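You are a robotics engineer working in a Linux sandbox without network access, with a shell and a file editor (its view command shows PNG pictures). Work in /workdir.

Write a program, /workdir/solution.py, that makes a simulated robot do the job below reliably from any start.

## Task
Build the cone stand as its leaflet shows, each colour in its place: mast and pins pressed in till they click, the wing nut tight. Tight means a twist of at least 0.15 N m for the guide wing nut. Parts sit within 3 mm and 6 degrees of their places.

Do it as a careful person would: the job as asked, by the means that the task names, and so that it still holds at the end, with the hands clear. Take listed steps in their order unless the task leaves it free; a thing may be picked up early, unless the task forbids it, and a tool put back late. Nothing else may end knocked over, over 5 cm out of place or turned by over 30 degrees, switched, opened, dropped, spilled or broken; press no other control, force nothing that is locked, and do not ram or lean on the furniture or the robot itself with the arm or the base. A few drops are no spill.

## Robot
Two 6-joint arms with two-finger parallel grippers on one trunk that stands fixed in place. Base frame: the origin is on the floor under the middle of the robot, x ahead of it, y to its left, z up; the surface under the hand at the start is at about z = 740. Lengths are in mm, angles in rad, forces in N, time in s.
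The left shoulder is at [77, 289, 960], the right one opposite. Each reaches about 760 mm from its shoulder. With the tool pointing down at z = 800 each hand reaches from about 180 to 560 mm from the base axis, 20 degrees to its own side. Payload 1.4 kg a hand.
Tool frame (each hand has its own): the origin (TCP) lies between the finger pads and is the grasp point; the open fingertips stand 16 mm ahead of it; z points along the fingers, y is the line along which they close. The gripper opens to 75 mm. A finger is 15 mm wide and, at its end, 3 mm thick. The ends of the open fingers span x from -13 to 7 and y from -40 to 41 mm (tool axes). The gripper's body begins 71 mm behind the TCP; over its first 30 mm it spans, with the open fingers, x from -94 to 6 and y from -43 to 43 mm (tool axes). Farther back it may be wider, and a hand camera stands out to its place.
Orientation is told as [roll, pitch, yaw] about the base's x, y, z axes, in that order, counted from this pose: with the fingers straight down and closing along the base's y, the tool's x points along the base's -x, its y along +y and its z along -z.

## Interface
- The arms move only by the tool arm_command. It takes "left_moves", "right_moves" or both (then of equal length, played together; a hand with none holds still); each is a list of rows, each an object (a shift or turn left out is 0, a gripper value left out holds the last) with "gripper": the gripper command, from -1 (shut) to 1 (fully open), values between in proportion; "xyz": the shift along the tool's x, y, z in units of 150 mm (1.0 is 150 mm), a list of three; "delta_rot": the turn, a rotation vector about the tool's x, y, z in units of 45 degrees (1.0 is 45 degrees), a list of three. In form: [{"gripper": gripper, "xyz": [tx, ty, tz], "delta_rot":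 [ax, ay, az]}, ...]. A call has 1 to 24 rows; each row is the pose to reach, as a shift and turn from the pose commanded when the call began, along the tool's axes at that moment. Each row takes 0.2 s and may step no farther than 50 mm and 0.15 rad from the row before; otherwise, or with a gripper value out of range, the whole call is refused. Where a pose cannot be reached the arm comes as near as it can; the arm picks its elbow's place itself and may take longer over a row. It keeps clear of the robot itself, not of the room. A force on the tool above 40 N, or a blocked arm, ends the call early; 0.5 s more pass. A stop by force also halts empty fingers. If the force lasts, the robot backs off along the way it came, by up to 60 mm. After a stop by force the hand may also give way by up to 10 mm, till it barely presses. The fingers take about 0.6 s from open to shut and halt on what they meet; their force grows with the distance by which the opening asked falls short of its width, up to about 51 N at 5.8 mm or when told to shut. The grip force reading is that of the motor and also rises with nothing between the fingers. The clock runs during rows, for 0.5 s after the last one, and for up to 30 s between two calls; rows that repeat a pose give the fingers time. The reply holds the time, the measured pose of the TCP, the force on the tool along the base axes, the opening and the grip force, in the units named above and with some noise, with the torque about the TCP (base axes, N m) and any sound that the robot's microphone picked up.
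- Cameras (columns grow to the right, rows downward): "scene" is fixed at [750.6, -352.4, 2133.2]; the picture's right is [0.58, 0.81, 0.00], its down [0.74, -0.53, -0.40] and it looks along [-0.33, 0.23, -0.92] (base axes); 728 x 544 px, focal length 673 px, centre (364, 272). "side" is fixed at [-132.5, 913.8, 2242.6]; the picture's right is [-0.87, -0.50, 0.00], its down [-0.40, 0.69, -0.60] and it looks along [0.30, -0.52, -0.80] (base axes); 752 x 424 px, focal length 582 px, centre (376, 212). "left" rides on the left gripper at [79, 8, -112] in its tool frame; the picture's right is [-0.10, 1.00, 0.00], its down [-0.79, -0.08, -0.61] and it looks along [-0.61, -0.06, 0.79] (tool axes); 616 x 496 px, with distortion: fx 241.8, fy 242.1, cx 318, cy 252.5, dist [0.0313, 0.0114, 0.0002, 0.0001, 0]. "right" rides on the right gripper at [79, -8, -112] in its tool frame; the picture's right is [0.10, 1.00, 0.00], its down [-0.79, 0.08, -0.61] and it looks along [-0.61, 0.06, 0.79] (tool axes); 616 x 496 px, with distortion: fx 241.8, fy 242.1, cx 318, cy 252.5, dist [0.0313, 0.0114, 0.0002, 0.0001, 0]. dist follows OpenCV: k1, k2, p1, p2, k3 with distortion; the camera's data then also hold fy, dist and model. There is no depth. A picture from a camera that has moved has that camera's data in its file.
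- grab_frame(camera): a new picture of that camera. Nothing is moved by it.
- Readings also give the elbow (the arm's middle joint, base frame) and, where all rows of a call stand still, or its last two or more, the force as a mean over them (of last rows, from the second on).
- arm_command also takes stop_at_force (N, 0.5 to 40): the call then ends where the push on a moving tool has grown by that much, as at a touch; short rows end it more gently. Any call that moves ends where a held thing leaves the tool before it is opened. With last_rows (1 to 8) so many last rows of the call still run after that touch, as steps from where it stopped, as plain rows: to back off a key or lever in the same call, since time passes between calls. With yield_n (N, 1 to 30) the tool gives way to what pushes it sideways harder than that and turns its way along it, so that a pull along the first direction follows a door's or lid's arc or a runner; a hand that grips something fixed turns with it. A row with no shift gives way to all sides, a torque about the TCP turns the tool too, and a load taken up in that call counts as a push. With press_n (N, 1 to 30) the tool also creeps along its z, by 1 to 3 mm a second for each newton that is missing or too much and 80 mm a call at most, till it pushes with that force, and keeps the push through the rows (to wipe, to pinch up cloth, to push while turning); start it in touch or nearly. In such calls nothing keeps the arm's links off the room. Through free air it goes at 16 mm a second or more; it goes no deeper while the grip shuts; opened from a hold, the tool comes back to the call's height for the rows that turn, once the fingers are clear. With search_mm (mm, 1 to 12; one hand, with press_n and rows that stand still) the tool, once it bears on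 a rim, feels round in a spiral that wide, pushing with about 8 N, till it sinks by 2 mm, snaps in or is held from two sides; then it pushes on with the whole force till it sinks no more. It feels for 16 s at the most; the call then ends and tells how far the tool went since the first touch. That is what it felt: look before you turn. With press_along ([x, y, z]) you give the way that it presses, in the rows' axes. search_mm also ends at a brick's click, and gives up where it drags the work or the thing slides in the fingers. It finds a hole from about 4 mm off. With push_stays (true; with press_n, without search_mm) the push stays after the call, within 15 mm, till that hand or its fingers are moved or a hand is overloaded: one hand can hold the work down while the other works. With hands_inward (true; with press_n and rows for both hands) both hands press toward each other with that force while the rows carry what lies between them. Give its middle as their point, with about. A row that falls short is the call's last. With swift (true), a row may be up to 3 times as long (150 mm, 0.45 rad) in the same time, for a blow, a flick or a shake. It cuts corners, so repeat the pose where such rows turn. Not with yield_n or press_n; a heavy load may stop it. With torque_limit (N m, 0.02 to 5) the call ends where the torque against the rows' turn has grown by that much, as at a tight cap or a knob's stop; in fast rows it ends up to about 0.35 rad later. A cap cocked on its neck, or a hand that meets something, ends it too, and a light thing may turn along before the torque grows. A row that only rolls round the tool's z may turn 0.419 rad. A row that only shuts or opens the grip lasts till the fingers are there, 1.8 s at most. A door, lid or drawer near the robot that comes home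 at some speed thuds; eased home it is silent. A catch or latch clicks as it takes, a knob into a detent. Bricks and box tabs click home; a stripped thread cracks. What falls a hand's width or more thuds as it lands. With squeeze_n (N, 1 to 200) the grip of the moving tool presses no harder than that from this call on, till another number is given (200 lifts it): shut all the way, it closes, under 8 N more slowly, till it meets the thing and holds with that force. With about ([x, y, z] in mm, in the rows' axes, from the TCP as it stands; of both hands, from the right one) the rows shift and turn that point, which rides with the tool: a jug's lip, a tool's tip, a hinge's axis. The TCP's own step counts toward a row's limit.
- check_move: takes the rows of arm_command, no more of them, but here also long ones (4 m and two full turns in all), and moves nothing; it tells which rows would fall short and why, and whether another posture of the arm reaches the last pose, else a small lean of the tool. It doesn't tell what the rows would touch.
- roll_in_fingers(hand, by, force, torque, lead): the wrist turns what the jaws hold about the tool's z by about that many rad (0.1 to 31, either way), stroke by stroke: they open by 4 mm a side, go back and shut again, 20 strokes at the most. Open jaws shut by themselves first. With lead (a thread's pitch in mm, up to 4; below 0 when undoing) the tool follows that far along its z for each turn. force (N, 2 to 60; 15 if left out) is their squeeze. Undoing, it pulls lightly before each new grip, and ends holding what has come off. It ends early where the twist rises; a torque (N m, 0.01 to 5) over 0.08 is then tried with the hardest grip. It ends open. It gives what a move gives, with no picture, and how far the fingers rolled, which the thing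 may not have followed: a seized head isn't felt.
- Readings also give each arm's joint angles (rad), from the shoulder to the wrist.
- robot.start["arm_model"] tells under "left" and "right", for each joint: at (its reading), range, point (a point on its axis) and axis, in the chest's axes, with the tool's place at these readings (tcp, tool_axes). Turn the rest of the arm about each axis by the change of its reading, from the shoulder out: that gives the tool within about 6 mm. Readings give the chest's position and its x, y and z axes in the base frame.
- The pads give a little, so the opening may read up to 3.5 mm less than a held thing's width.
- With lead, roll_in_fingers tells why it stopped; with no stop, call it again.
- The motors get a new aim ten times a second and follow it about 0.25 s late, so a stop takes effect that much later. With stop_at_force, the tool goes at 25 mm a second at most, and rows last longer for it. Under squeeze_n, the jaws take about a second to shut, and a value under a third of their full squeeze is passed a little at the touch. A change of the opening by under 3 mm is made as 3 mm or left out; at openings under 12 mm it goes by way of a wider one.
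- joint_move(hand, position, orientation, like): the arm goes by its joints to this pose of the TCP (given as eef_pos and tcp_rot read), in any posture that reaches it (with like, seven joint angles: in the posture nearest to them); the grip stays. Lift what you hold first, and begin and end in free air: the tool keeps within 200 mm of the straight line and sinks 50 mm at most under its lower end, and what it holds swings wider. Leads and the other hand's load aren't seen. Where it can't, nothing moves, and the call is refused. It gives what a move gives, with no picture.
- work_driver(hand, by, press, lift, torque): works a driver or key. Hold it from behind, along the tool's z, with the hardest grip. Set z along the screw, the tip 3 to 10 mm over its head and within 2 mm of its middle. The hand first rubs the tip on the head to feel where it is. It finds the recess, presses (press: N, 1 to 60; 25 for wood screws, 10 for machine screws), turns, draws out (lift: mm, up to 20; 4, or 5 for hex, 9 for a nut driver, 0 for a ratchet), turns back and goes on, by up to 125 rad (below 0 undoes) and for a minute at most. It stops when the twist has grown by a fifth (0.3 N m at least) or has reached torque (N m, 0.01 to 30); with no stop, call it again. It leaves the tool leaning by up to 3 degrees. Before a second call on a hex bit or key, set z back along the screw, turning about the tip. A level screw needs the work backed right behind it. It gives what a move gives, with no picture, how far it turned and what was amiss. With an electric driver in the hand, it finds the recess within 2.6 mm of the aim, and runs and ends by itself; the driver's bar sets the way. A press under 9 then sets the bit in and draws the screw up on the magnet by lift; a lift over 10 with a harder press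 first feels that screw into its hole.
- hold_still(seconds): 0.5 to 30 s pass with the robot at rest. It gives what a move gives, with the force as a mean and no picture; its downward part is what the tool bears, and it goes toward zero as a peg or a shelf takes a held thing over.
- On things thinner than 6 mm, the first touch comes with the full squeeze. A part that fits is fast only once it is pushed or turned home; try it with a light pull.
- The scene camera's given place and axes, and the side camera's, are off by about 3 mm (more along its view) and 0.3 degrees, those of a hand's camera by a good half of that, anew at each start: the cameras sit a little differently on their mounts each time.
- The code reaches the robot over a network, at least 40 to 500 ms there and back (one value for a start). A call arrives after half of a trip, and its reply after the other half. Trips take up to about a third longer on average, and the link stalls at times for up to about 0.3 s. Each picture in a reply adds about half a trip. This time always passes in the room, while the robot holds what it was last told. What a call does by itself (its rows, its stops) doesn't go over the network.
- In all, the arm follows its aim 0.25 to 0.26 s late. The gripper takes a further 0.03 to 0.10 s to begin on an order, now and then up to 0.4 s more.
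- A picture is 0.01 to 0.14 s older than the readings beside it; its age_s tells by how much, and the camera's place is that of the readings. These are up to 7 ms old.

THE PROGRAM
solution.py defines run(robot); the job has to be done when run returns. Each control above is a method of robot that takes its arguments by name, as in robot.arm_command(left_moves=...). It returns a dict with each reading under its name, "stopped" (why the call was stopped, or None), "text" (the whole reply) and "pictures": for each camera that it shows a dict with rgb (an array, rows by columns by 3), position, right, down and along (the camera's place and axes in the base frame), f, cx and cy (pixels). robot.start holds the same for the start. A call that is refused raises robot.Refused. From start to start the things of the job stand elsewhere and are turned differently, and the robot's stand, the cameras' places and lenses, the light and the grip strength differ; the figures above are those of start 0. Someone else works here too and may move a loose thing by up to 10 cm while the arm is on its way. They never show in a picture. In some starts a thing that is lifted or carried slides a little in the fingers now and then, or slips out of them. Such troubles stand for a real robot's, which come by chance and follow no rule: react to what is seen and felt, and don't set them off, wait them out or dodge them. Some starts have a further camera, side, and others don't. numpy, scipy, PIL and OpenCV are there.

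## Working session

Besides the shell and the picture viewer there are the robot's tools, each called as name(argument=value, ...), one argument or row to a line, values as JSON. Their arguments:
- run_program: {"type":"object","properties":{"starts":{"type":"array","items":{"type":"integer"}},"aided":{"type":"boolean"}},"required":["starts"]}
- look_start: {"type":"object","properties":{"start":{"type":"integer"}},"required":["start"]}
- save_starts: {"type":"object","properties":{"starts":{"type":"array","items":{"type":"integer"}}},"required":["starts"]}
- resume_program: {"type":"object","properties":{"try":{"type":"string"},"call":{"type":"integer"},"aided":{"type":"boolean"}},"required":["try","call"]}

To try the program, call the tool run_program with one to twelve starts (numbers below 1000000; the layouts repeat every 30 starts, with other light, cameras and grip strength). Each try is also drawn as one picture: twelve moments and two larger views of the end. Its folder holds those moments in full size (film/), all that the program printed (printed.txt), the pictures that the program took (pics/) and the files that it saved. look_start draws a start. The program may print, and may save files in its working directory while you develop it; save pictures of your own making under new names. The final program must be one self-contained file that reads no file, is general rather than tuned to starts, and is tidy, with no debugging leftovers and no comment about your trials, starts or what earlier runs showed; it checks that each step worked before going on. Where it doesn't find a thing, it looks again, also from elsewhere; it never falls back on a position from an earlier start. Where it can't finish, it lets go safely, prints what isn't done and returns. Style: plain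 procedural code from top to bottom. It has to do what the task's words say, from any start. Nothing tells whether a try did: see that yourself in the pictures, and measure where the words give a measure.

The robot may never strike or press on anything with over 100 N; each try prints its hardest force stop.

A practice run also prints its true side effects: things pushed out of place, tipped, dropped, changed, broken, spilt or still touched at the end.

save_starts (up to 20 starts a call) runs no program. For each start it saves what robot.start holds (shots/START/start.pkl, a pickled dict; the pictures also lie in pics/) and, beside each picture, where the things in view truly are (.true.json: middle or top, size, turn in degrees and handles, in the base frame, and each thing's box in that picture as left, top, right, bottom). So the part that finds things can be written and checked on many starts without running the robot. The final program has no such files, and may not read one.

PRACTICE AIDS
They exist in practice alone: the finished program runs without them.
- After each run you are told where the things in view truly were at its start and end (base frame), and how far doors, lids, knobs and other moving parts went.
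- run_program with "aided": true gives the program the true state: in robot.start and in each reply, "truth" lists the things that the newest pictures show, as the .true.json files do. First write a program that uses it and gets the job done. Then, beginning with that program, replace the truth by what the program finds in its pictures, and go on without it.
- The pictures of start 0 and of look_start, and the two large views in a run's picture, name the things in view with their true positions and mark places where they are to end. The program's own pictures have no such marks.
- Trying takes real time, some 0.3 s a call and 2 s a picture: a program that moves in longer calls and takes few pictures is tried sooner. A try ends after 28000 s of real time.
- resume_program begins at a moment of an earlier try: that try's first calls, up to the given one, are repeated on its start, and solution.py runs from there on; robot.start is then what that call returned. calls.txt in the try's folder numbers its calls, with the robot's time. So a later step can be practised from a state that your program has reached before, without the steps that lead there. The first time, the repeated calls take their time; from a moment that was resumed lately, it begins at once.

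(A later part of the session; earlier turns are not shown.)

```bash
cd /workdir && cat src/c_vision.py | head -400
```

```text
# ---------------------------------------------------------------- the filter: arms, cameras and things

ARM_GUESS = np.array([[0, 0, 0, 0, 0, 0], [0, 0.1, 0.05, 0.4, 0.7, 0], [0.15, 0.06, 0.04, 0.03, 0.08, 0.04], [0] * 6]) * DEG
ARM_DOUBT = np.array([[0.8, 1, 1, 2, 2, 2], [0.001, 0.1, 0.15, 0.3, 0.5, 0.3], [0.06] * 6, [0.05, 0.05, 0.06, 0.08, 0.08, 0.08]]) * DEG
PLAY = ARM_GUESS[2]


def doubt(along, about):
    """Six standard deviations from mm and degrees."""
    return np.r_[np.broadcast_to(along, 3), np.broadcast_to(about, 3) * DEG]


def reserve(sigmas):
    count = len(world.cov)
    world.cov = np.pad(world.cov, (0, len(sigmas)))
    world.cov[count:, count:] = np.diag(np.square(sigmas))
    return slice(count, count + len(sigmas))


def add_frame(local, sigmas, parent=None, **fields):
    frame = Record(local=local, parent=parent, slot=reserve(sigmas), **fields)
    world.frames.append(frame)
    return frame


def add_thing(kind, local=None, sigmas=np.zeros(6), parent=None):
    """Something with a shape. It has no pose till it is found."""
    thing = add_frame(local, sigmas, parent, kind=kind, model=MODELS[kind], built=False)
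    world.things.append(thing)
    return thing


def known(*kinds):
    return [thing for thing in world.things if thing.local is not None and (thing.kind in kinds or not kinds)]


def put(thing, local, sigmas, parent=None):
    """Forgets what was known of the thing's pose and starts anew."""
    thing.local, thing.parent = local, parent
    world.cov[thing.slot], world.cov[:, thing.slot] = 0, 0
    loosen(thing, sigmas)


def loosen(thing, sigmas, about=np.eye(4)):
    """Adds doubt to the thing's pose, in the axes of a frame that sits at about in it."""
    spread = carry_over(inverse(about)) * sigmas
    world.cov[thing.slot, thing.slot] += spread @ spread.T


def error_terms(arm, q):
    """What each row of an arm's errors is multiplied by: offset, sag, play, the rest."""
    return np.stack([1 + 0 * q, weight_torques(arm.hand, q), -arm.slack + 0 * q, 1 + 0 * q], -2)


def true_joints(arm, q):
    return q + np.sum(error_terms(arm, q) * arm.errors, -2)


def readings_for(arm, joints):
    """What the joints read when they truly stand at these angles."""
    q = 2 * joints - true_joints(arm, joints)
    return q + joints - true_joints(arm, q)


def true_links(arm, joints):
    return links(arm.hand, joints, arm.shoulder.local)


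def joints_at(arm, T):
    """The true joint angles that put the tool at T."""
    return solve_joints(arm.hand, inverse(arm.shoulder.local) @ T @ inverse(arm.tool.local))


def pose(frame):
    if frame is None:
        return np.eye(4)
    if frame in world.arms.values():
        return true_links(frame, true_joints(frame, frame.q))[6]
    return pose(frame.parent) @ frame.local


def sway(frame):
    """How the frame moves, in its own axes, with each unknown of the filter."""
    if frame is None:
        return np.zeros((6, len(world.cov)))
    if frame in world.arms.values():
        local = inverse(frame.shoulder.local) @ pose(frame)
        out = carry_over(local) @ sway(frame.shoulder)
        J = np.kron(np.eye(2), local[:3, :3].T) @ jacobian(frame.hand, true_joints(frame, frame.q))
        out[:, frame.slot] = np.hstack([J * term for term in error_terms(frame, frame.q)])
        return out
    out = carry_over(frame.local) @ sway(frame.parent)
    out[:, frame.slot] += np.eye(6)
    return out


def correct(change):
    for arm in world.arms.values():
        arm.errors = arm.errors + change[arm.slot].reshape(4, 6)
    for frame in world.frames:
        if frame.local is not None:
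            frame.local = frame.local @ step_pose(change[frame.slot])


def tie(thing, rows):
    """Makes the error of the thing's pose the one that these rows give."""
    world.cov[thing.slot] = rows @ world.cov
    world.cov[:, thing.slot] = world.cov @ rows.T


def attach(thing, parent, alike=np.eye(4)):
    """From now on the thing moves with that parent. Its own axes may be turned by a turn that leaves it alike."""
    local = inverse(pose(parent)) @ pose(thing) @ alike
    tie(thing, carry_over(alike) @ sway(thing) - carry_over(local) @ sway(parent))
    thing.local, thing.parent = local, parent


def assume(thing, other, local, sigmas, about=np.eye(4)):
    """Takes in that the thing sits at local in the other frame, as far as these doubts go in the axes at about."""
    now = inverse(pose(other)) @ pose(thing)
    rows = carry_over(about) @ (sway(thing) - carry_over(now) @ sway(other))
    gain = world.cov @ rows.T @ np.linalg.inv(rows @ world.cov @ rows.T + np.diag(np.square(sigmas)))
    correct(gain @ pose_step(inverse(now @ about) @ local @ about))
    world.cov -= gain @ rows @ world.cov
    world.cov = (world.cov + world.cov.T) / 2


def put_seen(thing, T, sigmas, camera):
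    """Like put, for a thing that this camera saw lying on the table: it shares the camera's error."""
    ray = T[:3, 3] - pose(camera)[:3, 3]
    level = np.diag([1.0, 1, 1, 0, 0, 1])
    level[:3, Z] -= ray / ray[Z]
    to_base = np.kron(np.eye(2), T[:3, :3])
    thing.local, thing.parent = T, None
    tie(thing, to_base.T @ level @ to_base @ carry_over(inverse(pose(camera)) @ T) @ sway(camera))
    loosen(thing, sigmas)


def note_joints(arm, q):
    """Takes in a reading of the joints. What is known of the arm's lesser errors fades as it moves."""
    moved_by = q - arm.q
    arm.slack = np.clip(arm.slack + moved_by / PLAY, -1, 1)
    kept = np.exp(-np.linalg.norm(moved_by) / 0.6 - np.minimum(abs(moved_by) / (0.5 * DEG), 1) * 0.1)
    rest = slice(arm.slot.stop - 6, arm.slot.stop)
    arm.errors[3] *= kept
    world.cov[rest] *= kept[:, None]
    world.cov[:, rest] *= kept
    world.cov[rest, rest] += np.diag((1 - kept ** 2) * ARM_DOUBT[3] ** 2)
    arm.q, arm.lead = q, arm.lead - moved_by


def note(reply):
    """Takes in the readings of a reply."""
    for hand, arm in world.arms.items():
        T = shift(*np.subtract(reply[hand + '_eef_pos'], SHOULDER[hand]))
        T[:3, :3] = Rotation.from_euler('xyz', reply[hand + '_tcp_rot']).as_matrix() @ turn(Y, np.pi)[:3, :3]
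        q = solve_joints(hand, T)
        note_joints(arm, np.delete(reply[hand + '_joint angles'], 2) if np.isnan(q).any() else q)
        arm.opening = float(reply[hand + '_width'])
        arm.force = np.array(reply[hand + '_ft_force'], float)
        arm.moment = np.array(reply[hand + '_moment'], float)
        for side, tip in zip((1, -1), arm.fingers):
            tip.local = shift(y=side * arm.opening / 2) @ np.diag([1.0, side, 1, 1])
    return reply


def given_pose(data):
    u, _, v = np.linalg.svd(np.array([data['right'], data['down'], data['along']]).T)
    T = shift(*data['position'])
    T[:3, :3] = u @ v
    return T


def set_up(robot):
    world.__dict__.update(robot=robot, cov=np.zeros((0, 0)), frames=[], things=[], arms={}, cameras={},
                          random=np.random.default_rng(0))
    for hand in SIDE:
        arm = Record(hand=hand, q=np.delete(robot.start[hand + '_joint angles'], 2), slack=np.zeros(6),
                     lead=np.zeros(6), errors=ARM_GUESS.copy(), slot=reserve(ARM_DOUBT.ravel()), load=None)
        arm.shoulder = add_frame(shift(*SHOULDER[hand]), doubt(6.0, 0.7))
        arm.tool = add_frame(np.eye(4), doubt(2.5, 0.8), arm)
        arm.fingers = [Record(model=MODELS['finger'], kind='finger') for _ in range(2)]
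        world.arms[hand] = arm
    note(robot.start)
    for name, data in robot.start['pictures'].items():
        if name in SIDE:
            arm = world.arms[name]
            mount = inverse(true_links(arm, arm.q)[6]) @ given_pose(data)
            world.cameras[name] = add_frame(mount, doubt(1.2, 0.15), arm.tool, gain=None, mount=mount)
        else:
            world.cameras[name] = add_frame(given_pose(data), doubt(3.0, 0.25), gain=None)
    add_thing('trunk', np.eye(4))


# ---------------------------------------------------------------- pictures

TABLE_RGB = np.array([92.0, 108.0, 133.0])
COLOURS = {  # mean and spread of log(red / green), log(blue / green) and log brightness
    'table': ((-0.15, 0.2, 4.68), (0.03, 0.04, 0.35)),
    'base': ((-0.065, -0.02, 4.8), (0.03, 0.04, 0.45)),
    'wood': ((0.16, -0.28, 4.7), (0.045, 0.08, 0.4)),
    'cream': ((-0.01, -0.08, 5.2), (0.03, 0.045, 0.35)),
    'paper': ((-0.02, 0.02, 5.1), (0.03, 0.04, 0.4)),
    'red': ((1.0, 0.09, 4.33), (0.25, 0.12, 0.5)),
    'green': ((-0.6, -0.32, 4.5), (0.17, 0.1, 0.5)),
    'gold': ((0.25, -0.72, 4.45), (0.08, 0.2, 0.5)),
    'blue': ((-0.27, 0.53, 4.15), (0.1, 0.11, 0.5)),
    'white': ((-0.04, 0.03, 4.9), (0.03, 0.035, 0.45)),
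    'black': ((-0.04, 0.08, 3.8), (0.06, 0.09, 0.3)),
    'brass': ((0.22, -0.7, 4.3), (0.08, 0.18, 0.7)),
}


def project(picture, points):
    """Pixels of points given in the camera's frame."""
    lens = picture.lens
    flat = points[..., :2] / np.maximum(points[..., 2:], 1)
    square = np.minimum(np.sum(flat * flat, -1, keepdims=True), 4)
    return flat * (1 + lens.k[0] * square + lens.k[1] * square ** 2) * lens.f + lens.centre


def read_at(image, pixels):
    columns = np.clip(pixels[..., 0] + 0.5, 0, image.shape[1] - 1).astype(int)
    return image[np.clip(pixels[..., 1] + 0.5, 0, image.shape[0] - 1).astype(int), columns]


def in_sight(picture, points, pixels):
    """Inside the picture and not behind the robot."""
    return (points[..., Z] > 25) & (points[..., Z] < read_at(picture.depth, pixels))


def hidden_by(thing, eyes, points, shrink):
    """Which lines of sight pass through the thing."""
    T = inverse(pose(thing))
    eyes, rays = apply(T, eyes + 0 * points), (points - eyes) @ T[:3, :3].T
    shape = thing.model
    nearest = np.clip(np.sum(rays * (shape.middle - eyes), 1) / np.sum(rays * rays, 1), 0, 1)
    close = np.linalg.norm(eyes + rays * nearest[:, None] - shape.middle, axis=1) < shape.radius
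    toward = rays[close] @ shape.planes[:, :3].T
    meets = (shape.planes[:, 3] - shrink - eyes[close] @ shape.planes[:, :3].T) / np.where(abs(toward) < 1e-9, 1e-9, toward)
    enters = np.maximum.reduceat(np.where(toward < 0, meets, 0), shape.firsts, 1)
    leaves = np.minimum.reduceat(np.where(toward > -1e-9, meets, 1), shape.firsts, 1)
    close[close] = (np.maximum(enters, 0) < np.minimum(leaves, 1)).any(1)
    return close


def robot_balls(arm):
    frames = true_links(arm, true_joints(arm, arm.q))
    balls = hand_balls(arm.hand, arm.opening)
    centres, radii = arm_balls(frames)
    return np.vstack([apply(pose(arm.tool), balls[:, :3]), centres]), np.r_[balls[:, 3], radii]


def robot_depth(picture):
    """For each pixel, the depth from which on the robot hides things. The border counts as hidden."""
    depth = np.full(picture.rgb.shape[:2], np.inf, np.float32)
    centres, radii = (np.concatenate(part) for part in zip(*map(robot_balls, world.arms.values())))
    centres = apply(inverse(picture.pose), centres)
    for i in np.argsort(-centres[:, Z]):
        x, y, z = centres[i]
        if z > radii[i] + 12 and np.hypot(x, y) < 1.7 * z + radii[i]:
            size = (radii[i] + 1.0) * picture.lens.f[0] * np.linalg.norm(centres[i]) / z ** 2 + 1
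            cv2.circle(depth, [int(v) for v in project(picture, centres[i]).round()], int(size + 0.5), z - radii[i], -1)
    depth[:4], depth[-4:], depth[:, :4], depth[:, -4:] = 0, 0, 0, 0
    return depth


def tints(rgb):
    logs = np.log(rgb + 8)
    return np.stack([logs[..., 0] - logs[..., 1], logs[..., 2] - logs[..., 1], logs.mean(-1)], -1)


def balance(picture):
    """Gains that give the table top, the commonest colour on the table's plane, its usual look."""
    camera = picture.camera
    tables = known('table')
    x, y = np.meshgrid(np.linspace(-1, 1, 36), np.linspace(-1, 1, 36))
    grid = np.c_[x.ravel(), y.ravel(), 0 * x.ravel()]
    spots = apply(pose(tables[0]), grid * (400, 410, 0) + (415, -425, 0)) if tables else grid * (320, 380, 0) + (540, -30, TABLE)
    seen = apply(inverse(picture.pose), spots)
    pixels = project(picture, seen)
    free = in_sight(picture, seen, pixels)
    for thing in known():
        free[free] = ~hidden_by(thing, picture.pose[:3, 3], spots[free] + (0, 0, 1), -6 * (thing.kind != 'table'))
    if free.sum() < 30:
        return camera.gain if camera.gain is not None else np.ones(3)
    colours = read_at(cv2.blur(picture.rgb, (3, 3)), pixels[free])
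    scaled = tints(colours) / (0.035, 0.045, 0.35)
    alike = np.linalg.norm(scaled[:, None] - scaled, axis=2) < 1
    camera.gain = TABLE_RGB / np.maximum(np.median(colours[alike[alike.sum(1).argmax()]], 0), 5)
    return camera.gain


def develop(name, data):
    lens = Record(f=np.array([data['f'], data.get('fy', data['f'])]), centre=np.array([data['cx'], data['cy']]),
                  k=data.get('dist', (0, 0)))
    camera = world.cameras[name]
    if name in SIDE:
        q = solve_joints(name, inverse(shift(*SHOULDER[name])) @ given_pose(data) @ inverse(camera.mount))
        if abs(q - world.arms[name].q).max() > 0.8 * DEG:
            note_joints(world.arms[name], q)
    picture = Record(name=name, camera=camera, lens=lens, pose=pose(camera), rgb=data['rgb'].astype(np.float32), maps={})
    picture.depth = robot_depth(picture)
    picture.rgb *= balance(picture).astype(np.float32)
    picture.tints = tints(cv2.GaussianBlur(picture.rgb, (0, 0), 0.6))
    return picture


def photograph(*names):
    return [develop(name, world.robot.grab_frame(camera=name)['pictures'][name]) for name in names]


def oddness(picture):
    """Bare metal has no colour of its own: it is what stands out from the floor round it."""
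    half = int(np.clip(30 * picture.lens.f[0] / (picture.pose[Z, 3] - TABLE), 5, 45))
    floor = tints(cv2.medianBlur(np.clip(picture.rgb, 0, 255).astype(np.uint8), 2 * half + 1).astype(np.float32))
    change = (picture.tints - floor) / np.float32((0.07, 0.09, 0.25))
    contrast = np.sum(np.square(change), -1)
    shaded = np.maximum(likeness(picture, 'wood'), 0.8 * likeness(picture, 'table')) * np.clip(2 - change[..., 2], 0.4, 1)
    coloured = np.max([likeness(picture, 'red'), likeness(picture, 'green'), 0.8 * shaded], 0)
    return contrast ** 2 / (1 + contrast ** 2) * (1 - coloured)


def likeness(picture, colour, blur=0):
    """For each pixel, from 0 to 1, how well it has that colour."""
    if (colour, blur) not in picture.maps:
        if blur:
            alike = cv2.GaussianBlur(likeness(picture, colour), (0, 0), blur)
        elif colour.startswith('not '):
            alike = 1 - likeness(picture, colour[4:])
        elif colour == 'steel':
            alike = oddness(picture)
        else:
            mean, spread = np.array(COLOURS[colour], np.float32)
            alike = 1 / (1 + (np.sum(np.square((picture.tints - mean) / spread), -1) / 6) ** 3)
        picture.maps[colour, blur] = alike
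    return picture.maps[colour, blur]


def grain(picture, blur=0):
    """Edges as vectors of twice their angle, of length 1 on a clear edge."""
    if blur not in picture.maps:
        if blur:
            picture.maps[blur] = cv2.GaussianBlur(grain(picture), (0, 0), blur) * np.float32(np.hypot(1, 0.9 * blur))
        else:
            gx, gy = (cv2.Scharr(picture.rgb, -1, dx, 1 - dx) / 32 for dx in (1, 0))
            peak = cv2.dilate(np.sum(gx * gx + gy * gy, -1), np.ones((3, 3))) + 60
            picture.maps[blur] = np.dstack([np.sum(gx * gx - gy * gy, -1), np.sum(2 * gx * gy, -1)]) / peak[..., None]
    return picture.maps[blur]


def outline(shape, eye, stride=1):
    """Edge samples (point, step) for one or many places of the eye, and which of them face it."""
    edges = shape.edges[::stride]
    sight = unit(eye[..., None, :] - edges[:, :3])
    samples = [np.broadcast_to(edges[:, :6] * (1, 1, 1, stride, stride, stride), eye.shape[:-1] + (len(edges), 6))]
    facing = [np.maximum(np.sum(sight * edges[:, 6:9], -1), np.sum(sight * edges[:, 9:], -1)) > 0.12]
    for z0, r0, z1, r1 in shape.cones:
        count = int(np.clip((z1 - z0) / 1.5 / stride, 2, 40))
        u = (np.arange(count) + 0.5) / count
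        cosine = (r0 + (r1 - r0) * (eye[..., Z] - z0) / (z1 - z0)) / np.maximum(np.hypot(eye[..., X], eye[..., Y]), 1e-6)
        for side in (1, -1):
            angle = np.arctan2(eye[..., Y], eye[..., X]) + side * np.arccos(np.clip(cosine, -1, 1))
            out = np.stack([np.cos(angle), np.sin(angle), 0 * angle], -1)[..., None, :]
            foot, rise = r0 * out + (0, 0, z0), (r1 - r0) * out + (0, 0, z1 - z0)
            samples.append(np.concatenate([foot + u[:, None] * rise, rise / count + 0 * u[:, None]], -1))
            facing.append(np.repeat((abs(cosine) < 0.98)[..., None], count, -1))
    return np.concatenate(samples, -2), np.concatenate(facing, -1)


def colour_match(picture, shape, poses, blur=0, most=60):
    """For each pose, from -1 to 1, whether the shape's faces have their colours."""
    views = inverse(picture.pose) @ poses
    eyes = inverse(views)[:, None, :3, 3]
    total, weight = 0, 1e-6
    for colour, spots in shape.paint.items():
        spots = spots[::1 + len(spots) // most]
        facing = np.clip(np.sum(unit(eyes - spots[:, :3]) * spots[:, 3:], -1), 0, 0.6)
        points = apply(views, spots[:, :3])
        pixels = project(picture, points)
        counts = facing * in_sight(picture, points, pixels) * ~read_at(picture.taken, pixels)
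        total = total + np.sum(counts * (2 * read_at(likeness(picture, colour, blur), pixels) - 1), 1)
        weight = weight + facing.sum(1)
    return total / weight


def edge_match(picture, shape, poses, blur=0):
    """For each pose, up to 1, whether the shape's edges are there."""
    views = inverse(picture.pose) @ poses
    samples, facing = outline(shape, inverse(views)[:, :3, 3], 1 + len(shape.edges) // 160)
    points = apply(views, samples[..., :3])
    pixels = project(picture, points)
    along = project(picture, apply(views, samples[..., :3] + samples[..., 3:])) - pixels
    length = np.linalg.norm(along, axis=-1) + 1e-6
    edge = read_at(grain(picture, blur), pixels)
    agrees = (edge[..., 0] * (along[..., 1] ** 2 - along[..., 0] ** 2) - 2 * edge[..., 1] * along[..., 0] * along[..., 1])
    weight = facing * np.sqrt(length)
    counts = weight * in_sight(picture, points, pixels) * ~read_at(picture.taken, pixels)
```

```bash
cd /workdir && cat src/c_vision.py | tail -n +401
```

```text
    return np.sum(counts * np.clip(agrees / length ** 2, -0.3, 1), 1) / (weight.sum(1) + 1e-6)


def mark_taken(picture, things):
    """Marks the pixels that these things account for. A deck stays free but for its edges."""
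    taken = np.zeros(picture.depth.shape, np.uint8)
    for thing in things:
        view = inverse(picture.pose) @ pose(thing)
        if thing.model.deck:
            samples, facing = outline(thing.model, inverse(view)[:3, 3])
            ends = apply(view, samples[facing, None, :3] + samples[facing, None, 3:] * np.array([[-0.5], [0.5]]))
            cv2.polylines(taken, project(picture, ends[ends[:, 0, Z] > 20]).round().astype(np.int32), False, 1, 2)
        for _, corners in thing.model.solids[bool(thing.model.deck):]:
            points = apply(view, corners + 8 * (thing.kind in ROUGH) * np.sign(corners - corners.mean(0)))
            if points[:, Z].min() > 20:
                hull = cv2.convexHull(project(picture, points).round().astype(np.int32))
                cv2.fillConvexPoly(taken, hull, 1)
                cv2.polylines(taken, [hull], True, 1, 2)
    picture.taken = taken > 0


def blur_for(picture, place, spread):
    """The blur that suits a search with this spread in mm."""
    pixels = spread * picture.lens.f[0] / np.linalg.norm(place - picture.pose[:3, 3])
    return (0, 1, 2, 4, 8)[np.searchsorted((1.2, 2.5, 5, 10), pixels)]


def match(pictures, shape, poses, spread=0.0):
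    scores = 0
    for picture in pictures:
        blur = blur_for(picture, poses[0, :3, 3], spread)
        scores = scores + 0.5 * colour_match(picture, shape, poses, blur // 2) + edge_match(picture, shape, poses, blur)
    return scores / len(pictures)


def climb(score, spread, rounds=6, count=120):
    """The step, drawn ever more narrowly from this spread (a matrix), that scores best."""
    best = np.zeros(len(spread))
    for scale in np.geomspace(1, 0.06, rounds):
        steps = best + scale * world.random.normal(size=(count, spread.shape[1])) @ spread.T
        steps[0] = best
        scores = score(steps, scale)
        order = np.argsort(-scores)
        best = steps[order[:1 if scale < 0.07 else 4]].mean(0)
    return best, scores[order[0]]


def root(cov):
    values, vectors = np.linalg.eigh(cov)
    return vectors * np.sqrt(np.maximum(values, 0))


def nudge(rows, step):
    """Corrects the filter's values, not its doubts, so that these rows make that step."""
    correct(world.cov @ rows.T @ np.linalg.lstsq(rows @ world.cov @ rows.T, step, rcond=1e-12)[0])


def aim_roughly(picture):
    """Finds the pose of a camera that may be off by many pixels."""
    rows = sway(picture.camera)
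    spread = root(rows @ world.cov @ rows.T)
    angle = np.linalg.norm(spread[3:5]) + np.linalg.norm(spread[:2]) / 400
    if angle * picture.lens.f[0] < 5:
        return
    mark_taken(picture, ())
    marks = [(thing, inverse(picture.pose) @ pose(thing)) for thing in known()
             if thing.kind not in ('table', 'pin', 'washer', 'nut') and thing.model.paint]

    def score(steps, scale):
        cameras = picture.pose @ inverse(step_pose(steps))
        return sum(match([picture], thing.model, cameras @ view, 0.6 * scale * angle * np.linalg.norm(view[:3, 3]))
                   for thing, view in marks)

    nudge(rows, climb(score, spread, rounds=7, count=200)[0])
    picture.pose = pose(picture.camera)


def home_in(thing, pictures, sigmas, about=np.eye(4)):
    """If the thing matches the pictures clearly better close by, moves it there and loosens its pose."""
    start = pose(thing) @ about
    for picture in pictures:
        mark_taken(picture, ())
    reach = np.linalg.norm(sigmas[:3]) + 0.5 * np.linalg.norm(sigmas[3:]) * thing.model.radius

    def score(steps, scale):
        return (match(pictures, thing.model, start @ step_pose(steps) @ inverse(about), 0.4 * reach * scale)
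                - 0.004 * np.sum(np.square(steps / (sigmas + 1e-9)), 1))

    step, best = climb(score, np.diag(sigmas), rounds=8)
    gain = best - score(np.zeros((1, 6)), 0.06)[0]
    log('  home', thing.kind, '%.2f gain %.2f' % (best, gain), step / doubt(1, 1))
    if gain > 0.08:
        thing.local = thing.local @ about @ step_pose(step) @ inverse(about)
        loosen(thing, 0.6 * sigmas, about)


def edge_peaks(picture, pixels, normals, reach):
    """Offsets and strengths of the three clearest edges along each normal."""
    steps = np.arange(-2 * reach - 4, 2 * reach + 5) * 0.5
    profile = 0
    for aside in (-1, 0, 1):
        at = (pixels[:, None] + steps[:, None] * normals[:, None] + aside * normals[:, None, ::-1] * (-1, 1)).astype(np.float32)
        profile = profile + cv2.remap(picture.rgb, at[..., 0], at[..., 1], cv2.INTER_CUBIC, borderMode=cv2.BORDER_REPLICATE) / 3
    taps = np.arange(-3, 4) * 0.5
    kernel = taps * np.exp(-taps ** 2 / 0.845)
    slope = np.linalg.norm(cv2.filter2D(profile, -1, (kernel / (kernel @ taps))[None].astype(np.float32)), axis=2)[:, 3:-3]
    before, here, after = slope[:, :-2], slope[:, 1:-1], slope[:, 2:]
    peaks = np.where((here > before) & (here >= after), here, 0)
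    offsets = steps[4:-4] + 0.25 * (before - after) / np.minimum(before - 2 * here + after, -1e-6)
    order = np.argsort(-peaks, 1)[:, :3]
    return np.take_along_axis(offsets, order, 1), np.take_along_axis(peaks, order, 1)


def trace(sight):
    """Pixels, normals and weights of a sight's samples, and how they move with the thing's pose."""
    view = sight.view @ step_pose(sight.step)
    points = sight.samples[:, :3]
    seen = apply(view, points)
    pixels = project(sight.picture, seen)
    along = project(sight.picture, apply(view, points + sight.samples[:, 3:])) - pixels
    normals = unit(along[:, ::-1] * (1, -1))
    moves = np.stack([np.sum((project(sight.picture, seen + 0.01 * axis) - pixels) * normals, 1) / 0.01
                      for axis in view[:3, :3].T], 1)
    sight.pixels, sight.normals, sight.weights = pixels, normals, np.minimum(np.linalg.norm(along, axis=1) / 2, 1)
    sight.moves = np.hstack([moves, np.cross(points, moves)])


def sights_of(picture, things):
    """The edges that the picture should show, thing by thing."""
    eye = picture.pose[:3, 3]
    marks = [(thing, pose(thing), sway(thing), np.eye(4)) for thing in things]
    arm = world.arms.get(picture.name)
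    if arm and not arm.load and arm.opening > 20:
        marks += [(tip, pose(arm.tool), sway(arm.tool), tip.local) for tip in arm.fingers]
    sights = []
    for thing, T, rows, inner in marks:
        view = inverse(picture.pose) @ T
        samples, facing = outline(thing.model, inverse(view @ inner)[:3, 3])
        samples = np.hstack([apply(inner, samples[:, :3]), samples[:, 3:] @ inner[:3, :3].T])
        if thing.kind != 'finger':
            seen = apply(view, samples[:, :3])
            facing &= in_sight(picture, seen, project(picture, seen)) & (abs(apply(T, samples[:, :3])[:, Z] - TABLE + 14) > 15.3)
        if facing.sum() >= 8:
            sights.append(Record(picture=picture, thing=thing, view=view, samples=samples[facing], step=np.zeros(6),
                                 rows=rows - carry_over(view) @ sway(picture.camera), points=apply(T, samples[facing, :3])))
    if not sights:
        return []
    points = np.vstack([sight.points for sight in sights])
    covered = np.any([hidden_by(thing, eye, points, 0.4) for thing in known()], 0)
    for sight, lost in zip(sights, np.split(covered, np.cumsum([len(sight.points) for sight in sights]))):
        sight.samples = sight.samples[~lost]
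    return [sight for sight in sights if len(sight.samples) >= 8]


def sight_floor(sight):
    """The doubt that stays however many samples agree, since light and blur shift whole edges."""
    centre = sight.samples[:, :3].mean(0)
    ray = centre - inverse(sight.view)[:3, 3]
    distance = np.linalg.norm(ray)
    spread = sight.pixels - sight.pixels.mean(0)
    size, width = np.sqrt(np.mean(spread ** 2)) + 1, np.mean(abs(np.sum(spread * sight.normals, 1))) + 1
    axes = shift(*centre)
    axes[:3, :3] = np.linalg.svd(ray[None])[2][::-1].T
    axes[:3, X] *= np.linalg.det(axes[:3, :3])
    across = distance / sight.picture.lens.f[0]
    floor = carry_over(inverse(axes)) * 0.2 * np.array([across, across, distance / width, 2 / size, 2 / size, 0.7 / size])
    return floor @ floor.T


def fit(pictures, things=None, trial=False):
    """Fits the filter to pictures of one moment, unless it is a trial. Returns for each thing how well and how much it was seen."""
    things = known() if things is None else things
    sights = [sight for picture in pictures for sight in sights_of(picture, [t for t in things if t.kind not in ROUGH])]
    if not sights:
        return {}
    rows = np.vstack([sight.rows for sight in sights])
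    prior = rows @ world.cov @ rows.T
    for i, sight in enumerate(sights):
        sight.block = slice(6 * i, 6 * i + 6)
        trace(sight)
        prior[sight.block, sight.block] += sight_floor(sight)
        sight.spread = np.sqrt(np.sum(sight.moves @ prior[sight.block, sight.block] * sight.moves, 1)).clip(0.5, 5)
        sight.trusted = True
    scales = [scale for scale in (1, 0.6, 0.35, 0.2) if scale * max(sight.spread.max() for sight in sights) > 0.8] + [0, 0]
    for last, scale in enumerate(scales, 1 - len(scales)):
        for sight in sights:
            trace(sight)
            sight.kernel = np.maximum(scale * sight.spread, 0.55)[:, None]
            offsets, strengths = edge_peaks(sight.picture, sight.pixels, sight.normals, int(2 * sight.kernel.max() + 1.5))
            sight.offsets = offsets + (sight.moves @ sight.step)[:, None]
            sight.merits = np.clip((strengths - 3) / 10, 0, 1) * strengths / np.maximum(strengths[:, :1], 1e-6)
        for _ in range(3):
            certainty, pull = np.zeros(prior.shape), np.zeros(len(prior))
            for sight in sights:
                odds = sight.merits * np.exp(-0.5 * ((sight.offsets - (sight.moves @ sight.step)[:, None]) / sight.kernel) ** 2)
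                odds /= odds.sum(1, keepdims=True) + 0.1
                sight.quality = odds.sum(1) @ sight.weights / (sight.weights.sum() + 1e-6)
                sight.trusted &= last < 0 or sight.quality > 0.33
                weights = sight.trusted * 0.3 * sight.weights / sight.kernel[:, 0] ** 2
                certainty[sight.block, sight.block] = sight.moves.T @ (sight.moves * (weights * odds.sum(1))[:, None])
                pull[sight.block] = sight.moves.T @ (weights * np.sum(odds * sight.offsets, 1))
            system = np.eye(len(prior)) + certainty @ prior
            lever = np.linalg.solve(system, pull)
            for sight in sights:
                sight.step = prior[sight.block] @ lever
    if not trial:
        gain = world.cov @ rows.T
        correct(gain @ lever)
        world.cov -= gain @ np.linalg.solve(system, certainty) @ gain.T
        world.cov = (world.cov + world.cov.T) / 2
    verdicts = {}
    for picture in pictures:
        picture.pose, picture.sights = pose(picture.camera), [sight for sight in sights if sight.picture is picture]
    for sight in sights:
        good, amount = verdicts.get(sight.thing, (0, 0))
        verdicts[sight.thing] = (good + sight.quality * sight.weights.sum(), amount + sight.weights.sum())
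    return {thing: (good / (amount + 1e-6), amount) for thing, (good, amount) in verdicts.items()}


ROUGH = ('table', 'leaflet', 'neighbours', 'trunk')


# ---------------------------------------------------------------- searching

def floor_under(points, without=None):
    """The height of the table, or of the deck that lies on it, under these points."""
    height = np.full(points.shape[:-1], TABLE)
    for thing in known():
        if thing.model.deck and thing is not without:
            half_x, half_y, top = thing.model.deck
            local = apply(inverse(pose(thing)), points)
            height = np.where((abs(local[..., X]) < half_x) & (abs(local[..., Y]) < half_y), TABLE + top, height)
    return height


def laid_down(thing, poses):
    """The poses, raised or lowered till the thing touches what is under it."""
    skin = apply(poses, thing.model.skin)
    floor = TABLE if thing.model.deck or thing.kind in ROUGH else floor_under(skin, thing)
    return shift(z=np.max(floor - skin[..., Z], -1) - 30 * (thing.kind == 'table')) @ poses


def on_table(points):
    local = apply(inverse(pose(known('table')[0])), points)
    return (abs(local[..., X] - 415) < 407) & (abs(local[..., Y] + 437) < 429)


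def search(thing, pictures, centre, radius, rests=None, yaws=None, seeds=6):
    """Looks for the thing lying about. Returns guesses (score, pose, doubts), the best one first."""
    shape = thing.model
    centred = shift(*-shape.middle)
    pitch = float(np.clip(shape.radius / 9, 3, 12)) if thing.kind not in ('mast', 'guide', 'rack', 'pin') else 5.0
    x, y = np.meshgrid(*[np.arange(-r, r + 1, pitch) for r in np.broadcast_to(radius, 2)])
    places = np.c_[x.ravel(), y.ravel(), 0 * x.ravel()] + (*centre[:2], 0)
    fixture = shape.deck or thing.kind in ROUGH
    places = places if fixture else places[on_table(places)]
    places[:, Z] = TABLE if fixture else floor_under(places, thing)
    for picture in pictures:
        mark_taken(picture, [other for other in known() if other is not thing and other.kind not in ('table', 'neighbours')
                             and not (other.kind == 'rack' and thing.kind in ('mast', 'guide'))])
    found = []
    for rest in (shape.rests if rests is None else rests) if len(places) else ():
        period = 2 * np.pi / (1 if abs(rest[Z, Z]) < 0.999 else shape.repeats or 1e9)
        turns = np.arange(0, period, np.clip(1.3 * pitch / shape.radius, 3 * DEG, 20 * DEG)) if yaws is None else yaws
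        lying = shift(z=-apply(rest @ centred, shape.skin)[:, Z].min() - 30 * (thing.kind == 'table')) @ rest @ centred
        height = (lying @ np.r_[shape.middle, 1])[Z]
        fits = 0
        for picture in pictures:
            points = apply(inverse(picture.pose), places + (0, 0, height))
            pixels = project(picture, points)
            size = int(np.clip(0.3 * shape.radius * picture.lens.f[0] / np.abs(points[:, Z]).mean(), 2, 12))
            hints = cv2.dilate(likeness(picture, next(iter(shape.paint)), 1) * ~picture.taken, np.ones((size, size)))
            fits = fits + read_at(hints, pixels) * in_sight(picture, points, pixels)
        likely = places if fixture else places[fits > 0.4 * fits.max()]
        likely = likely[world.random.permutation(len(likely))[:6000]]
        for yaw in turns if len(likely) else ():
            poses = shift(*likely.T) @ turn(Z, yaw) @ lying
            scores = sum(colour_match(picture, shape, poses, blur_for(picture, likely[0], pitch / 2), 24) for picture in pictures)
            poses = poses[np.argsort(-scores)[:30 + 1500 // len(turns)]]
            scores = match(pictures, shape, poses, pitch / 2)
            found += [(scores[i], poses[i], rest, height) for i in np.argsort(-scores)[:3 + 40 // len(turns)]]
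    chosen = []
    for _, T, rest, height in sorted(found, key=lambda entry: -entry[0]):
        if len(chosen) < seeds and all(mismatch(shape, T, other) > 0.35 * min(shape.radius, 60) for other, _, _ in chosen):
            chosen.append((T, rest, height))
    return sorted((settle_guess(thing, pictures, *guess, pitch) for guess in chosen), key=lambda entry: -entry[0])


def mismatch(shape, A, B):
    """How far apart two poses of a shape are."""
    return np.linalg.norm(apply(A, shape.skin[::5]) - apply(B, shape.skin[::5]), axis=1).mean()


def settle_guess(thing, pictures, T, rest, height, pitch):
    """Refines a guess. A thing may lean where it lies at the edge of a deck."""
    shape = thing.model
    middle = shift(*apply(T, shape.middle[None])[0])
    around = floor_under(apply(T, shape.skin[None] + 4 * round_about(4)[:, None]), thing)
    leans = (np.ptp(around) > 0 and thing.kind != 'mast' or thing.kind == 'nut') and not shape.deck and thing.kind not in ROUGH
    spread = doubt((0.7 * pitch, 0.7 * pitch, 0), (10 * leans, 10 * leans, np.clip(50 * pitch / shape.radius, 2, 12)))

    def poses(steps):
        return laid_down(thing, middle @ step_pose(steps) @ inverse(middle) @ T)

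    def score(steps, scale):
        tried = poses(steps)
        centres = apply(tried, shape.middle[None])[:, 0]
        propped = np.maximum(centres[:, Z] - height - floor_under(centres, thing), 0) * leans
        unusual = 0.1 * (rest is not shape.rests[0] and thing.kind != 'nut')
        return match(pictures, shape, tried, 0.7 * pitch * scale) - unusual - 0.005 * propped - 0.08 * np.hypot(steps[:, 3], steps[:, 4])

    step, best = climb(score, np.diag(spread), rounds=12 if leans else 6)
    tilted = np.hypot(step[3], step[4]) > 5 * DEG or thing.kind == 'nut'
    step[3:5] *= tilted
    T = poses(step[None])[0]
    lean = 6 if tilted else 3 if leans else 0.15
    sigmas = doubt((2, 2, 0.1 + lean / 4), (lean, lean, np.clip(150 / shape.radius, 1, 6)))
    return best, T, np.concatenate([np.sqrt(T[:3, :3].T ** 2 @ half ** 2) for half in (sigmas[:3], sigmas[3:])])
```

```bash
cd /workdir && cat src/d_motion.py src/e_survey.py
```

```text
# ---------------------------------------------------------------- room to move

def gaps_to(thing, centres, radii):
    """The gap between a thing and each ball."""
    shape = thing.model
    local = apply(inverse(pose(thing)), centres)
    gaps = np.linalg.norm(local - shape.middle, axis=-1) - shape.radius
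    near = gaps - radii < 40
    gaps[near] = np.maximum.reduceat(local[near] @ shape.planes[:, :3].T - shape.planes[:, 3], shape.firsts, 1).min(1)
    return gaps - radii


def hand_gaps(arm, tools, opening, skip=(), other=True):
    """The room round the hand and arm at each of these reachable tool poses. Fingers need less of it than the rest."""
    balls = hand_balls(arm.hand, opening)
    balls[2 * len(FINGER_BALLS):, 3] += 5
    centres, radii = arm_balls(true_links(arm, joints_at(arm, tools)))
    centres, radii = np.concatenate([apply(tools, balls[:, :3]), centres], 1), np.r_[balls[:, 3], radii + 6]
    return ball_gaps(arm, centres, radii, skip, other)


def ball_gaps(arm, centres, radii, skip=(), other=True):
    gaps = np.full(len(centres), 40.0)
    low, high = centres.min((0, 1)) - 100, centres.max((0, 1)) + 100
    for thing in known():
        middle = apply(pose(thing), thing.model.middle[None])[0]
        if thing not in skip and np.linalg.norm(np.clip(middle, low, high) - middle) < thing.model.radius:
            gaps = np.minimum(gaps, gaps_to(thing, centres, radii).min(1))
    if other:
        others, sizes = robot_balls(world.arms[OTHER[arm.hand]])
        for centre, size in zip(others, sizes):
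            if (centre > low).all() and (centre < high).all():
                gaps = np.minimum(gaps, (np.linalg.norm(centres - centre, axis=2) - radii).min(1) - size - 8)
    return gaps


def path_gaps(arm, joints):
    """The room round the arm and what it holds at each of these true joint angles."""
    tools = true_links(arm, joints)[6] @ arm.tool.local
    load = arm.load
    gaps = hand_gaps(arm, tools, arm.opening, (load,))
    if load:
        gaps = np.minimum(gaps, ball_gaps(arm, apply(tools @ load.local, load.model.skin), 0.0, (load,)))
    return gaps


def reach_room(arm, tools):
    return joint_room(readings_for(arm, joints_at(arm, tools)))


def between(arm, a, b, step, turn_step):
    """Joint angles from a to b, so many that the tool and wrist step no farther than given."""
    tools = links(arm.hand, np.linspace(a, b, 13))[6]
    steps = pose_step(inverse(tools[:-1]) @ tools[1:])
    count = 12 * max(np.linalg.norm(steps[:, :3], axis=1).max() / step, np.linalg.norm(steps[:, 3:], axis=1).max() / turn_step)
    return np.linspace(a, b, int(max(count, abs(b - a).max() / turn_step)) + 2)[1:]


def route(arm, goal, margin=18.0):
    """Corners, as true joint angles, of a free way to the goal. Close to its ends less room will do."""
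    start = true_joints(arm, arm.q)
    ends = np.array([start, goal])
    end_tools, end_gaps = links(arm.hand, ends)[6], path_gaps(arm, ends)

    def free(a, b):
        joints = between(arm, a, b, 14, 0.07)
        apart = inverse(end_tools)[:, None] @ links(arm.hand, joints)[6]
        distances = np.linalg.norm(apart[..., :3, 3], axis=-1) + 40 * np.linalg.norm(apart[..., :3, :3] - np.eye(3), axis=(2, 3))
        return (path_gaps(arm, joints) > np.minimum(margin, (end_gaps[:, None] - 2 + 0.15 * distances).min(0))).all()

    def exits(end, tool):
        count = 50
        rises = world.random.uniform((-150, -60, 0), (40, 60, 220), (count, 3)) * np.linspace(0.25, 1.2, count)[:, None]
        rises[:4] = (0, 0, 40), (0, 0, 90), (-30, 0, 150), -80 * tool[:3, Z]
        pitches = world.random.uniform(0, 0.6, count) * (np.arange(count) >= 4)
        joints = np.vstack([np.r_[end[0], PARKED[1:]], solve_joints(arm.hand, shift(*rises.T) @ tool @ turn(Y, -pitches))])
        joints = joints[joint_room(joints) > 0.03]
        return joints[path_gaps(arm, joints) > margin / 2][:20]

    if free(start, goal):
        return [goal]
    nodes = np.vstack([ends, exits(start, end_tools[0]), exits(goal, end_tools[1])])
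    lengths = np.linalg.norm(nodes[:, None] - nodes, axis=2) + 0.3
    lengths[0, 1] = lengths[1, 0] = np.inf
    cleared, failures = np.zeros(lengths.shape, bool), np.zeros(len(nodes))
    for _ in range(120):
        distances, previous = dijkstra(lengths + ~cleared * (failures[:, None] + failures), indices=1, return_predecessors=True)
        if np.isinf(distances[0]):
            break
        way = [0]
        while way[-1] != 1:
            way.append(previous[way[-1]])
        for i, j in zip(way, way[1:]):
            if not (cleared[i, j] or free(nodes[i], nodes[j])):
                lengths[i, j] = lengths[j, i] = np.inf
                failures[[i, j]] += 0.3
                break
            cleared[i, j] = cleared[j, i] = True
        else:
            return list(nodes[way[1:]])
    return None


# ---------------------------------------------------------------- moving

FRICTION = np.array([[0.26, 0.1, 0.1, 0.3, 0.36, 0.28], [0, 0.065, 0.045, 0.15, 0, 0]]) * DEG  # idle, and per N m of load
STIFFNESS = np.array([80.0, 80, 80, 10, 10, 10])  # N m per rad
PARKED = np.array([-1.4, -0.5, 1.75, 1.0, np.pi / 2, 0.0])


def rows_for(arm, commands, opening=None):
    """The rows of a call for these joint angles. Steps that are too long for one row are halved."""
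    chain = np.vstack([arm.q + arm.lead, commands])
    tools = links(arm.hand, chain)[6]
    steps = pose_step(inverse(tools[:-1]) @ tools[1:])
    long = (np.linalg.norm(steps[:, :3], axis=1) > 48) | (np.linalg.norm(steps[:, 3:], axis=1) > 0.145)
    commands = np.insert(commands, np.flatnonzero(long), (chain[:-1] + chain[1:])[long] / 2, 0)
    steps = pose_step(inverse(tools[0]) @ links(arm.hand, commands)[6])
    rows = [{'xyz': (step[:3] / 150).tolist(), 'delta_rot': (step[3:] / (np.pi / 4)).tolist()} for step in steps]
    if opening is not None:
        rows[0]['gripper'] = float(np.clip(opening / 37.5 - 1, -1, 1))
    return rows


def lose_load(arm):
    thing, arm.load = arm.load, None
    thing.last_seen = pose(thing)[:3, 3]
    thing.local = thing.parent = None
    raise Trouble(f'the {thing.kind} is not in the fingers')


def command(arm, commands, opening=None, **options):
    """One call. The lead is how far the command lies beyond the readings."""
    try:
        reply = note(world.robot.arm_command(**{arm.hand + '_moves': rows_for(arm, commands, opening)}, **options))
    except world.robot.Refused as refusal:
        raise Trouble(f'a move of the {arm.hand} arm was refused ({refusal})')
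    arm.lead = np.zeros(6) if reply['stopped'] else commands[-1] - arm.q
    if arm.load and arm.opening < 0.4 * arm.width:
        lose_load(arm)
    return reply


def play(arm, joints, opening=None, touching=False, **options):
    """Leads the arm through true joint angles, a row each, making up for friction and play. Ends at a stop.
    In free air, most of what the arm then falls short by is put down to its droop."""
    for part in np.array_split(joints, 1 + (len(joints) - 1) // 20):
        before, slack, commands = true_joints(arm, arm.q), arm.slack, []
        frictions = FRICTION[0] + FRICTION[1] * abs(weight_torques(arm.hand, part))
        lead = arm.lead
        for wanted, reading, friction in zip(part, readings_for(arm, part), frictions):
            lead = np.clip(lead + 3 * (wanted - before), -friction, friction)
            slack = np.clip(slack + (wanted - before) / (0.1 * DEG), -1, 1)
            commands.append(reading + lead + arm.errors[2] * (slack - arm.slack))
            before = wanted
        reply = command(arm, np.array(commands), opening, **options)
        if reply['stopped']:
            break
        if not touching:
            arm.lead = 0.7 * lead + 0.3 * arm.lead
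    return reply


def push(arm, force, drop=0.0):
    """Pushes straight down on the gripped point. Each soft joint is commanded as far ahead as its share of the force asks."""
    here = pose(arm.tool)
    J = jacobian(arm.hand, arm.q)
    wrench = np.r_[0, 0, -force, np.cross(here[:3, :3] @ arm.grip_point, (0, 0, -force))]
    goal = arm.q + np.linalg.solve(J, (0, 0, -drop, 0, 0, 0)) + J.T @ wrench / 1000 / STIFFNESS
    return command(arm, np.vstack([between(arm, arm.q + arm.lead, goal, 12, 0.05), goal, goal]))


def travel(arm, goal, opening=None):
    """Goes through free air to true joint angles."""
    for _ in range(3):
        corners = route(arm, goal)
        if corners is None:
            raise Trouble(f'no free way for the {arm.hand} arm')
        legs = [between(arm, a, b, 36, 0.11) for a, b in zip([true_joints(arm, arm.q)] + corners, corners)]
        if not play(arm, np.vstack([np.vstack([leg, leg[-1]]) for leg in legs]), opening)['stopped']:
            return
    raise Trouble(f'the {arm.hand} arm is held up')


def glide(arm, T, step=10.0, **options):
    """Moves the tool straight to T."""
    here = pose(arm.tool)
    way = pose_step(inverse(here) @ T)
    count = int(max(np.linalg.norm(way[:3]) / step, np.linalg.norm(way[3:]) / (0.006 * step))) + 1
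    joints = joints_at(arm, blend(here, T, np.arange(1, count + 1) / count))
    if joint_room(joints).min() < -0.04:
        raise Trouble(f'the {arm.hand} arm cannot reach')
    return play(arm, np.vstack([joints, joints[-1]]), **options)


def settle(arm, T, point, slack, tries=4):
    """Glides to T again and again till a point of the tool is within the slack, given along the base's axes."""
    for _ in range(tries):
        off = apply(pose(arm.tool), point[None])[0] - apply(T, point[None])[0]
        log('      off', off)
        if np.linalg.norm(off / slack) < 1:
            return True
        glide(arm, T, 5)
    return False


def fold(arm, swing=-0.35):
    """Folds the arm up, swung outward at least so far."""
    if arm.q[0] > swing + 0.1 or abs(arm.q - PARKED)[1:].max() > 0.2:
        travel(arm, np.r_[swing, PARKED[1:]])


def make_way(arm):
    fold(world.arms[OTHER[arm.hand]])


# ---------------------------------------------------------------- looking

def sight_lines_free(eyes, points, arm):
    """For each eye, the share of the points that neither a thing nor this arm hides."""
    starts, ends = np.repeat(eyes, len(points), 0), np.tile(points, (len(eyes), 1))
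    hidden = np.any([hidden_by(thing, starts, ends, 0.5) for thing in known()], 0)
    rays = ends - starts
    for centre, radius in zip(*robot_balls(arm)):
        nearest = np.clip(np.sum(rays * (centre - starts), 1) / np.sum(rays * rays, 1), 0, 1)
        hidden |= np.linalg.norm(starts + nearest[:, None] * rays - centre, axis=1) < radius
    return 1 - hidden.reshape(len(eyes), -1).mean(1)


def view_poses(arm, point, distances, pitches):
    """Tool poses from which the hand's camera has the point in the clear part of its picture."""
    yaws, pitches, distances, rises = (a.ravel() for a in np.meshgrid(np.arange(0, 360, 15) * DEG, np.array(pitches) * DEG,
                                                                    distances, (0.25, 0.6)))
    seen = apply(world.cameras[arm.hand].local, unit(np.c_[0 * rises, -rises, 1 + 0 * rises]) * distances[:, None])
    tools = tool_pose(point, yaws, pitches) @ shift(*-seen.T)
    return tools[reach_room(arm, tools) > 0.08]


def look_at(arm, point, distance=200.0, unlike=(), steep=1.0):
    """Takes a picture of the place from a free spot, if it can from another direction than the given ones."""
    tools = view_poses(arm, point, distance * np.array([1, 1.25, 1.6]), (-15, 0, 15, 30, 45, 60))
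    if not len(tools):
        return None
    eyes = (tools @ world.cameras[arm.hand].local)[:, :3, 3]
    sights = unit(eyes - point)
    joints = joints_at(arm, tools)
    costs = (np.linalg.norm(eyes - point, axis=1) / distance + 1.5 * abs(steep - sights[:, Z]) + 0.15 * abs(joints - arm.q).max(1)
             - 2 * sight_lines_free(eyes, point + 12 * round_about(4) + (0, 0, 25 * (steep == 1)), world.arms[OTHER[arm.hand]]))
    for direction in unlike:
        costs += 3 * np.maximum(abs(sights @ direction) - 0.5, 0) ** 2 + 6 * np.maximum(sights @ direction - 0.85, 0)
    order = np.argsort(costs)[:200]
    for i in order[path_gaps(arm, joints[order]) > 25][:4]:
        if route(arm, joints[i]):
            travel(arm, joints[i])
            picture, = photograph(arm.hand)
            aim_roughly(picture)
            picture.direction = sights[i]
            return picture
    return None


# ---------------------------------------------------------------- finding everything

FAN = np.arange(-12, 13, 3) * DEG
ENOUGH = {'table': -1, 'leaflet': -1, 'rack': 0.25, 'nut': 0.4, 'dish': 0.6, 'white': 0.55, 'base': 0.65}
LOOSE = ('holder',) * 3 + ('dish',) * 3 + CONE_COLOURS + ('collar', 'nut')


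def middle_of(thing):
    return apply(pose(thing), thing.model.middle[None])[0]


def follow_mast(mast, picture):
    """The mast's sides do not tell where it ends, so its colour is followed along it. Its tenon shows which way it points."""
    view = inverse(picture.pose) @ pose(mast)
    face = 5 * round_about(4)[np.argmax(round_about(4) @ inverse(view)[:3, 3])]
    points = apply(view, face + np.outer(np.arange(-40, MAST_LENGTH + 40), (0, 0, 1)))
    pixels = project(picture, points)
    cream = in_sight(picture, points, pixels) * (2 * read_at(likeness(picture, 'cream'), pixels) - 1)
    offsets = np.arange(-40, 41)
    offset = offsets[np.argmax(np.convolve(cream, np.ones(int(MAST_LENGTH)), 'valid') - 0.1 * abs(offsets))]
    log('follow', offset)
    if abs(offset) > 1:
        mast.local = mast.local @ shift(z=offset)
        loosen(mast, doubt((0, 0, 1.5), 0))


def find(thing, pictures, centre, radius, **options):
    """Searches for the thing and, if it is seen well enough, takes its pose into the filter."""
    guesses = search(thing, pictures, np.array(centre, float), radius, **options)
    if not guesses or guesses[0][0] < ENOUGH.get(thing.kind, 0.5):
        return False
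    put_seen(thing, *guesses[0][1:], pictures[-1].camera)
    fit(pictures[-1:], [thing])
    if thing.kind == 'mast':
        follow_mast(thing, pictures[-1])
    return True


def find_missing(pictures):
    """Searches the pictures for everything whose place is not known."""
    middle = pose(world.base)[:3, 3]
    for thing in world.things:
        if thing.local is None and thing.kind in ('board', 'rack'):
            find(thing, pictures, middle + ((-60, -290, 0) if thing.kind == 'board' else (-160, 0, 0)), 100, yaws=FAN)
            if thing.local is not None and thing.kind == 'board':
                stock_board(thing)
        elif thing.local is None and thing.kind in LOOSE + ('mast', 'guide'):
            find(thing, pictures, middle + (60, -20, 0), (330, 480), rests=None if thing.kind == 'nut' else thing.model.rests[:1])


def stock_board(board):
    """Pins, pads and washer have their places on the board."""
    for kind, x, spread, z in (('pin', 135, 68, 22), ('pad', -30, 72, 17), ('washer', -110, 0, 17)):
        for y in {-spread, 0, spread}:
            thing = add_thing(kind)
            put(thing, shift(x, y, z), doubt((1.2, 1.2, 0.5), 0.7), board)
            attach(thing, None)


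def first_look(pictures):
    """Finds what a picture from above shows."""
    world.base = add_thing('base')
    if not find(world.base, pictures, (500, 0), (170, 230), yaws=FAN):
        raise Trouble('the base is not to be seen')
    middle = pose(world.base)[:3, 3]
    table = add_thing('table')
    find(table, pictures, middle + (165, -215, 0), 48, yaws=[0.0])
    add_thing('neighbours', np.eye(4), parent=table)
    find(add_thing('leaflet'), pictures, middle + (250, 0, 0), (70, 90), yaws=FAN)
    for kind in ('board', 'rack', 'mast', 'guide') + LOOSE:
        add_thing(kind)
    find_missing(pictures)


def review(pictures):
    """Fits the pictures, and searches for things that are not where they should show. Returns what was seen."""
    verdicts = fit(pictures)
    for thing, (quality, amount) in list(verdicts.items()):
        if quality > 0.55 or amount < 15 or thing.kind == 'finger' or thing.parent is not None:
            continue
        mark_taken(pictures[-1], ())
        if quality > 0.4 or colour_match(pictures[-1], thing.model, pose(thing)[None])[0] > -0.2:
            loosen(thing, doubt((1, 1, 0), (0, 0, 50 / thing.model.radius)))
        elif find(thing, pictures, middle_of(thing), 110):
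            verdicts.update(fit(pictures, [thing]))
    return {thing for thing, (quality, amount) in verdicts.items() if quality > 0.45 and amount > 8}


def survey():
    """Folds the arms away, finds the things from above and lets each hand's camera learn its arm's errors."""
    for arm in world.arms.values():
        start = true_joints(arm, arm.q)
        folded = np.r_[start[0], PARKED[1:]]
        play(arm, np.vstack([between(arm, start, folded, 36, 0.11), between(arm, folded, PARKED, 36, 0.11)]))
    first_look(photograph('scene'))
    middle = pose(world.base)[:3, 3]
    for hand, arm in world.arms.items():
        make_way(arm)
        directions = []
        for offset, distance in (((-20, 130, 0), 360), ((60, 240, 0), 280), ((-120, 100, 0), 260)):
            picture = look_at(arm, middle + np.array(offset) * (1, SIDE[hand], 1), distance, directions)
            if picture:
                directions.append(picture.direction)
                review([picture])
                find_missing([picture])
```

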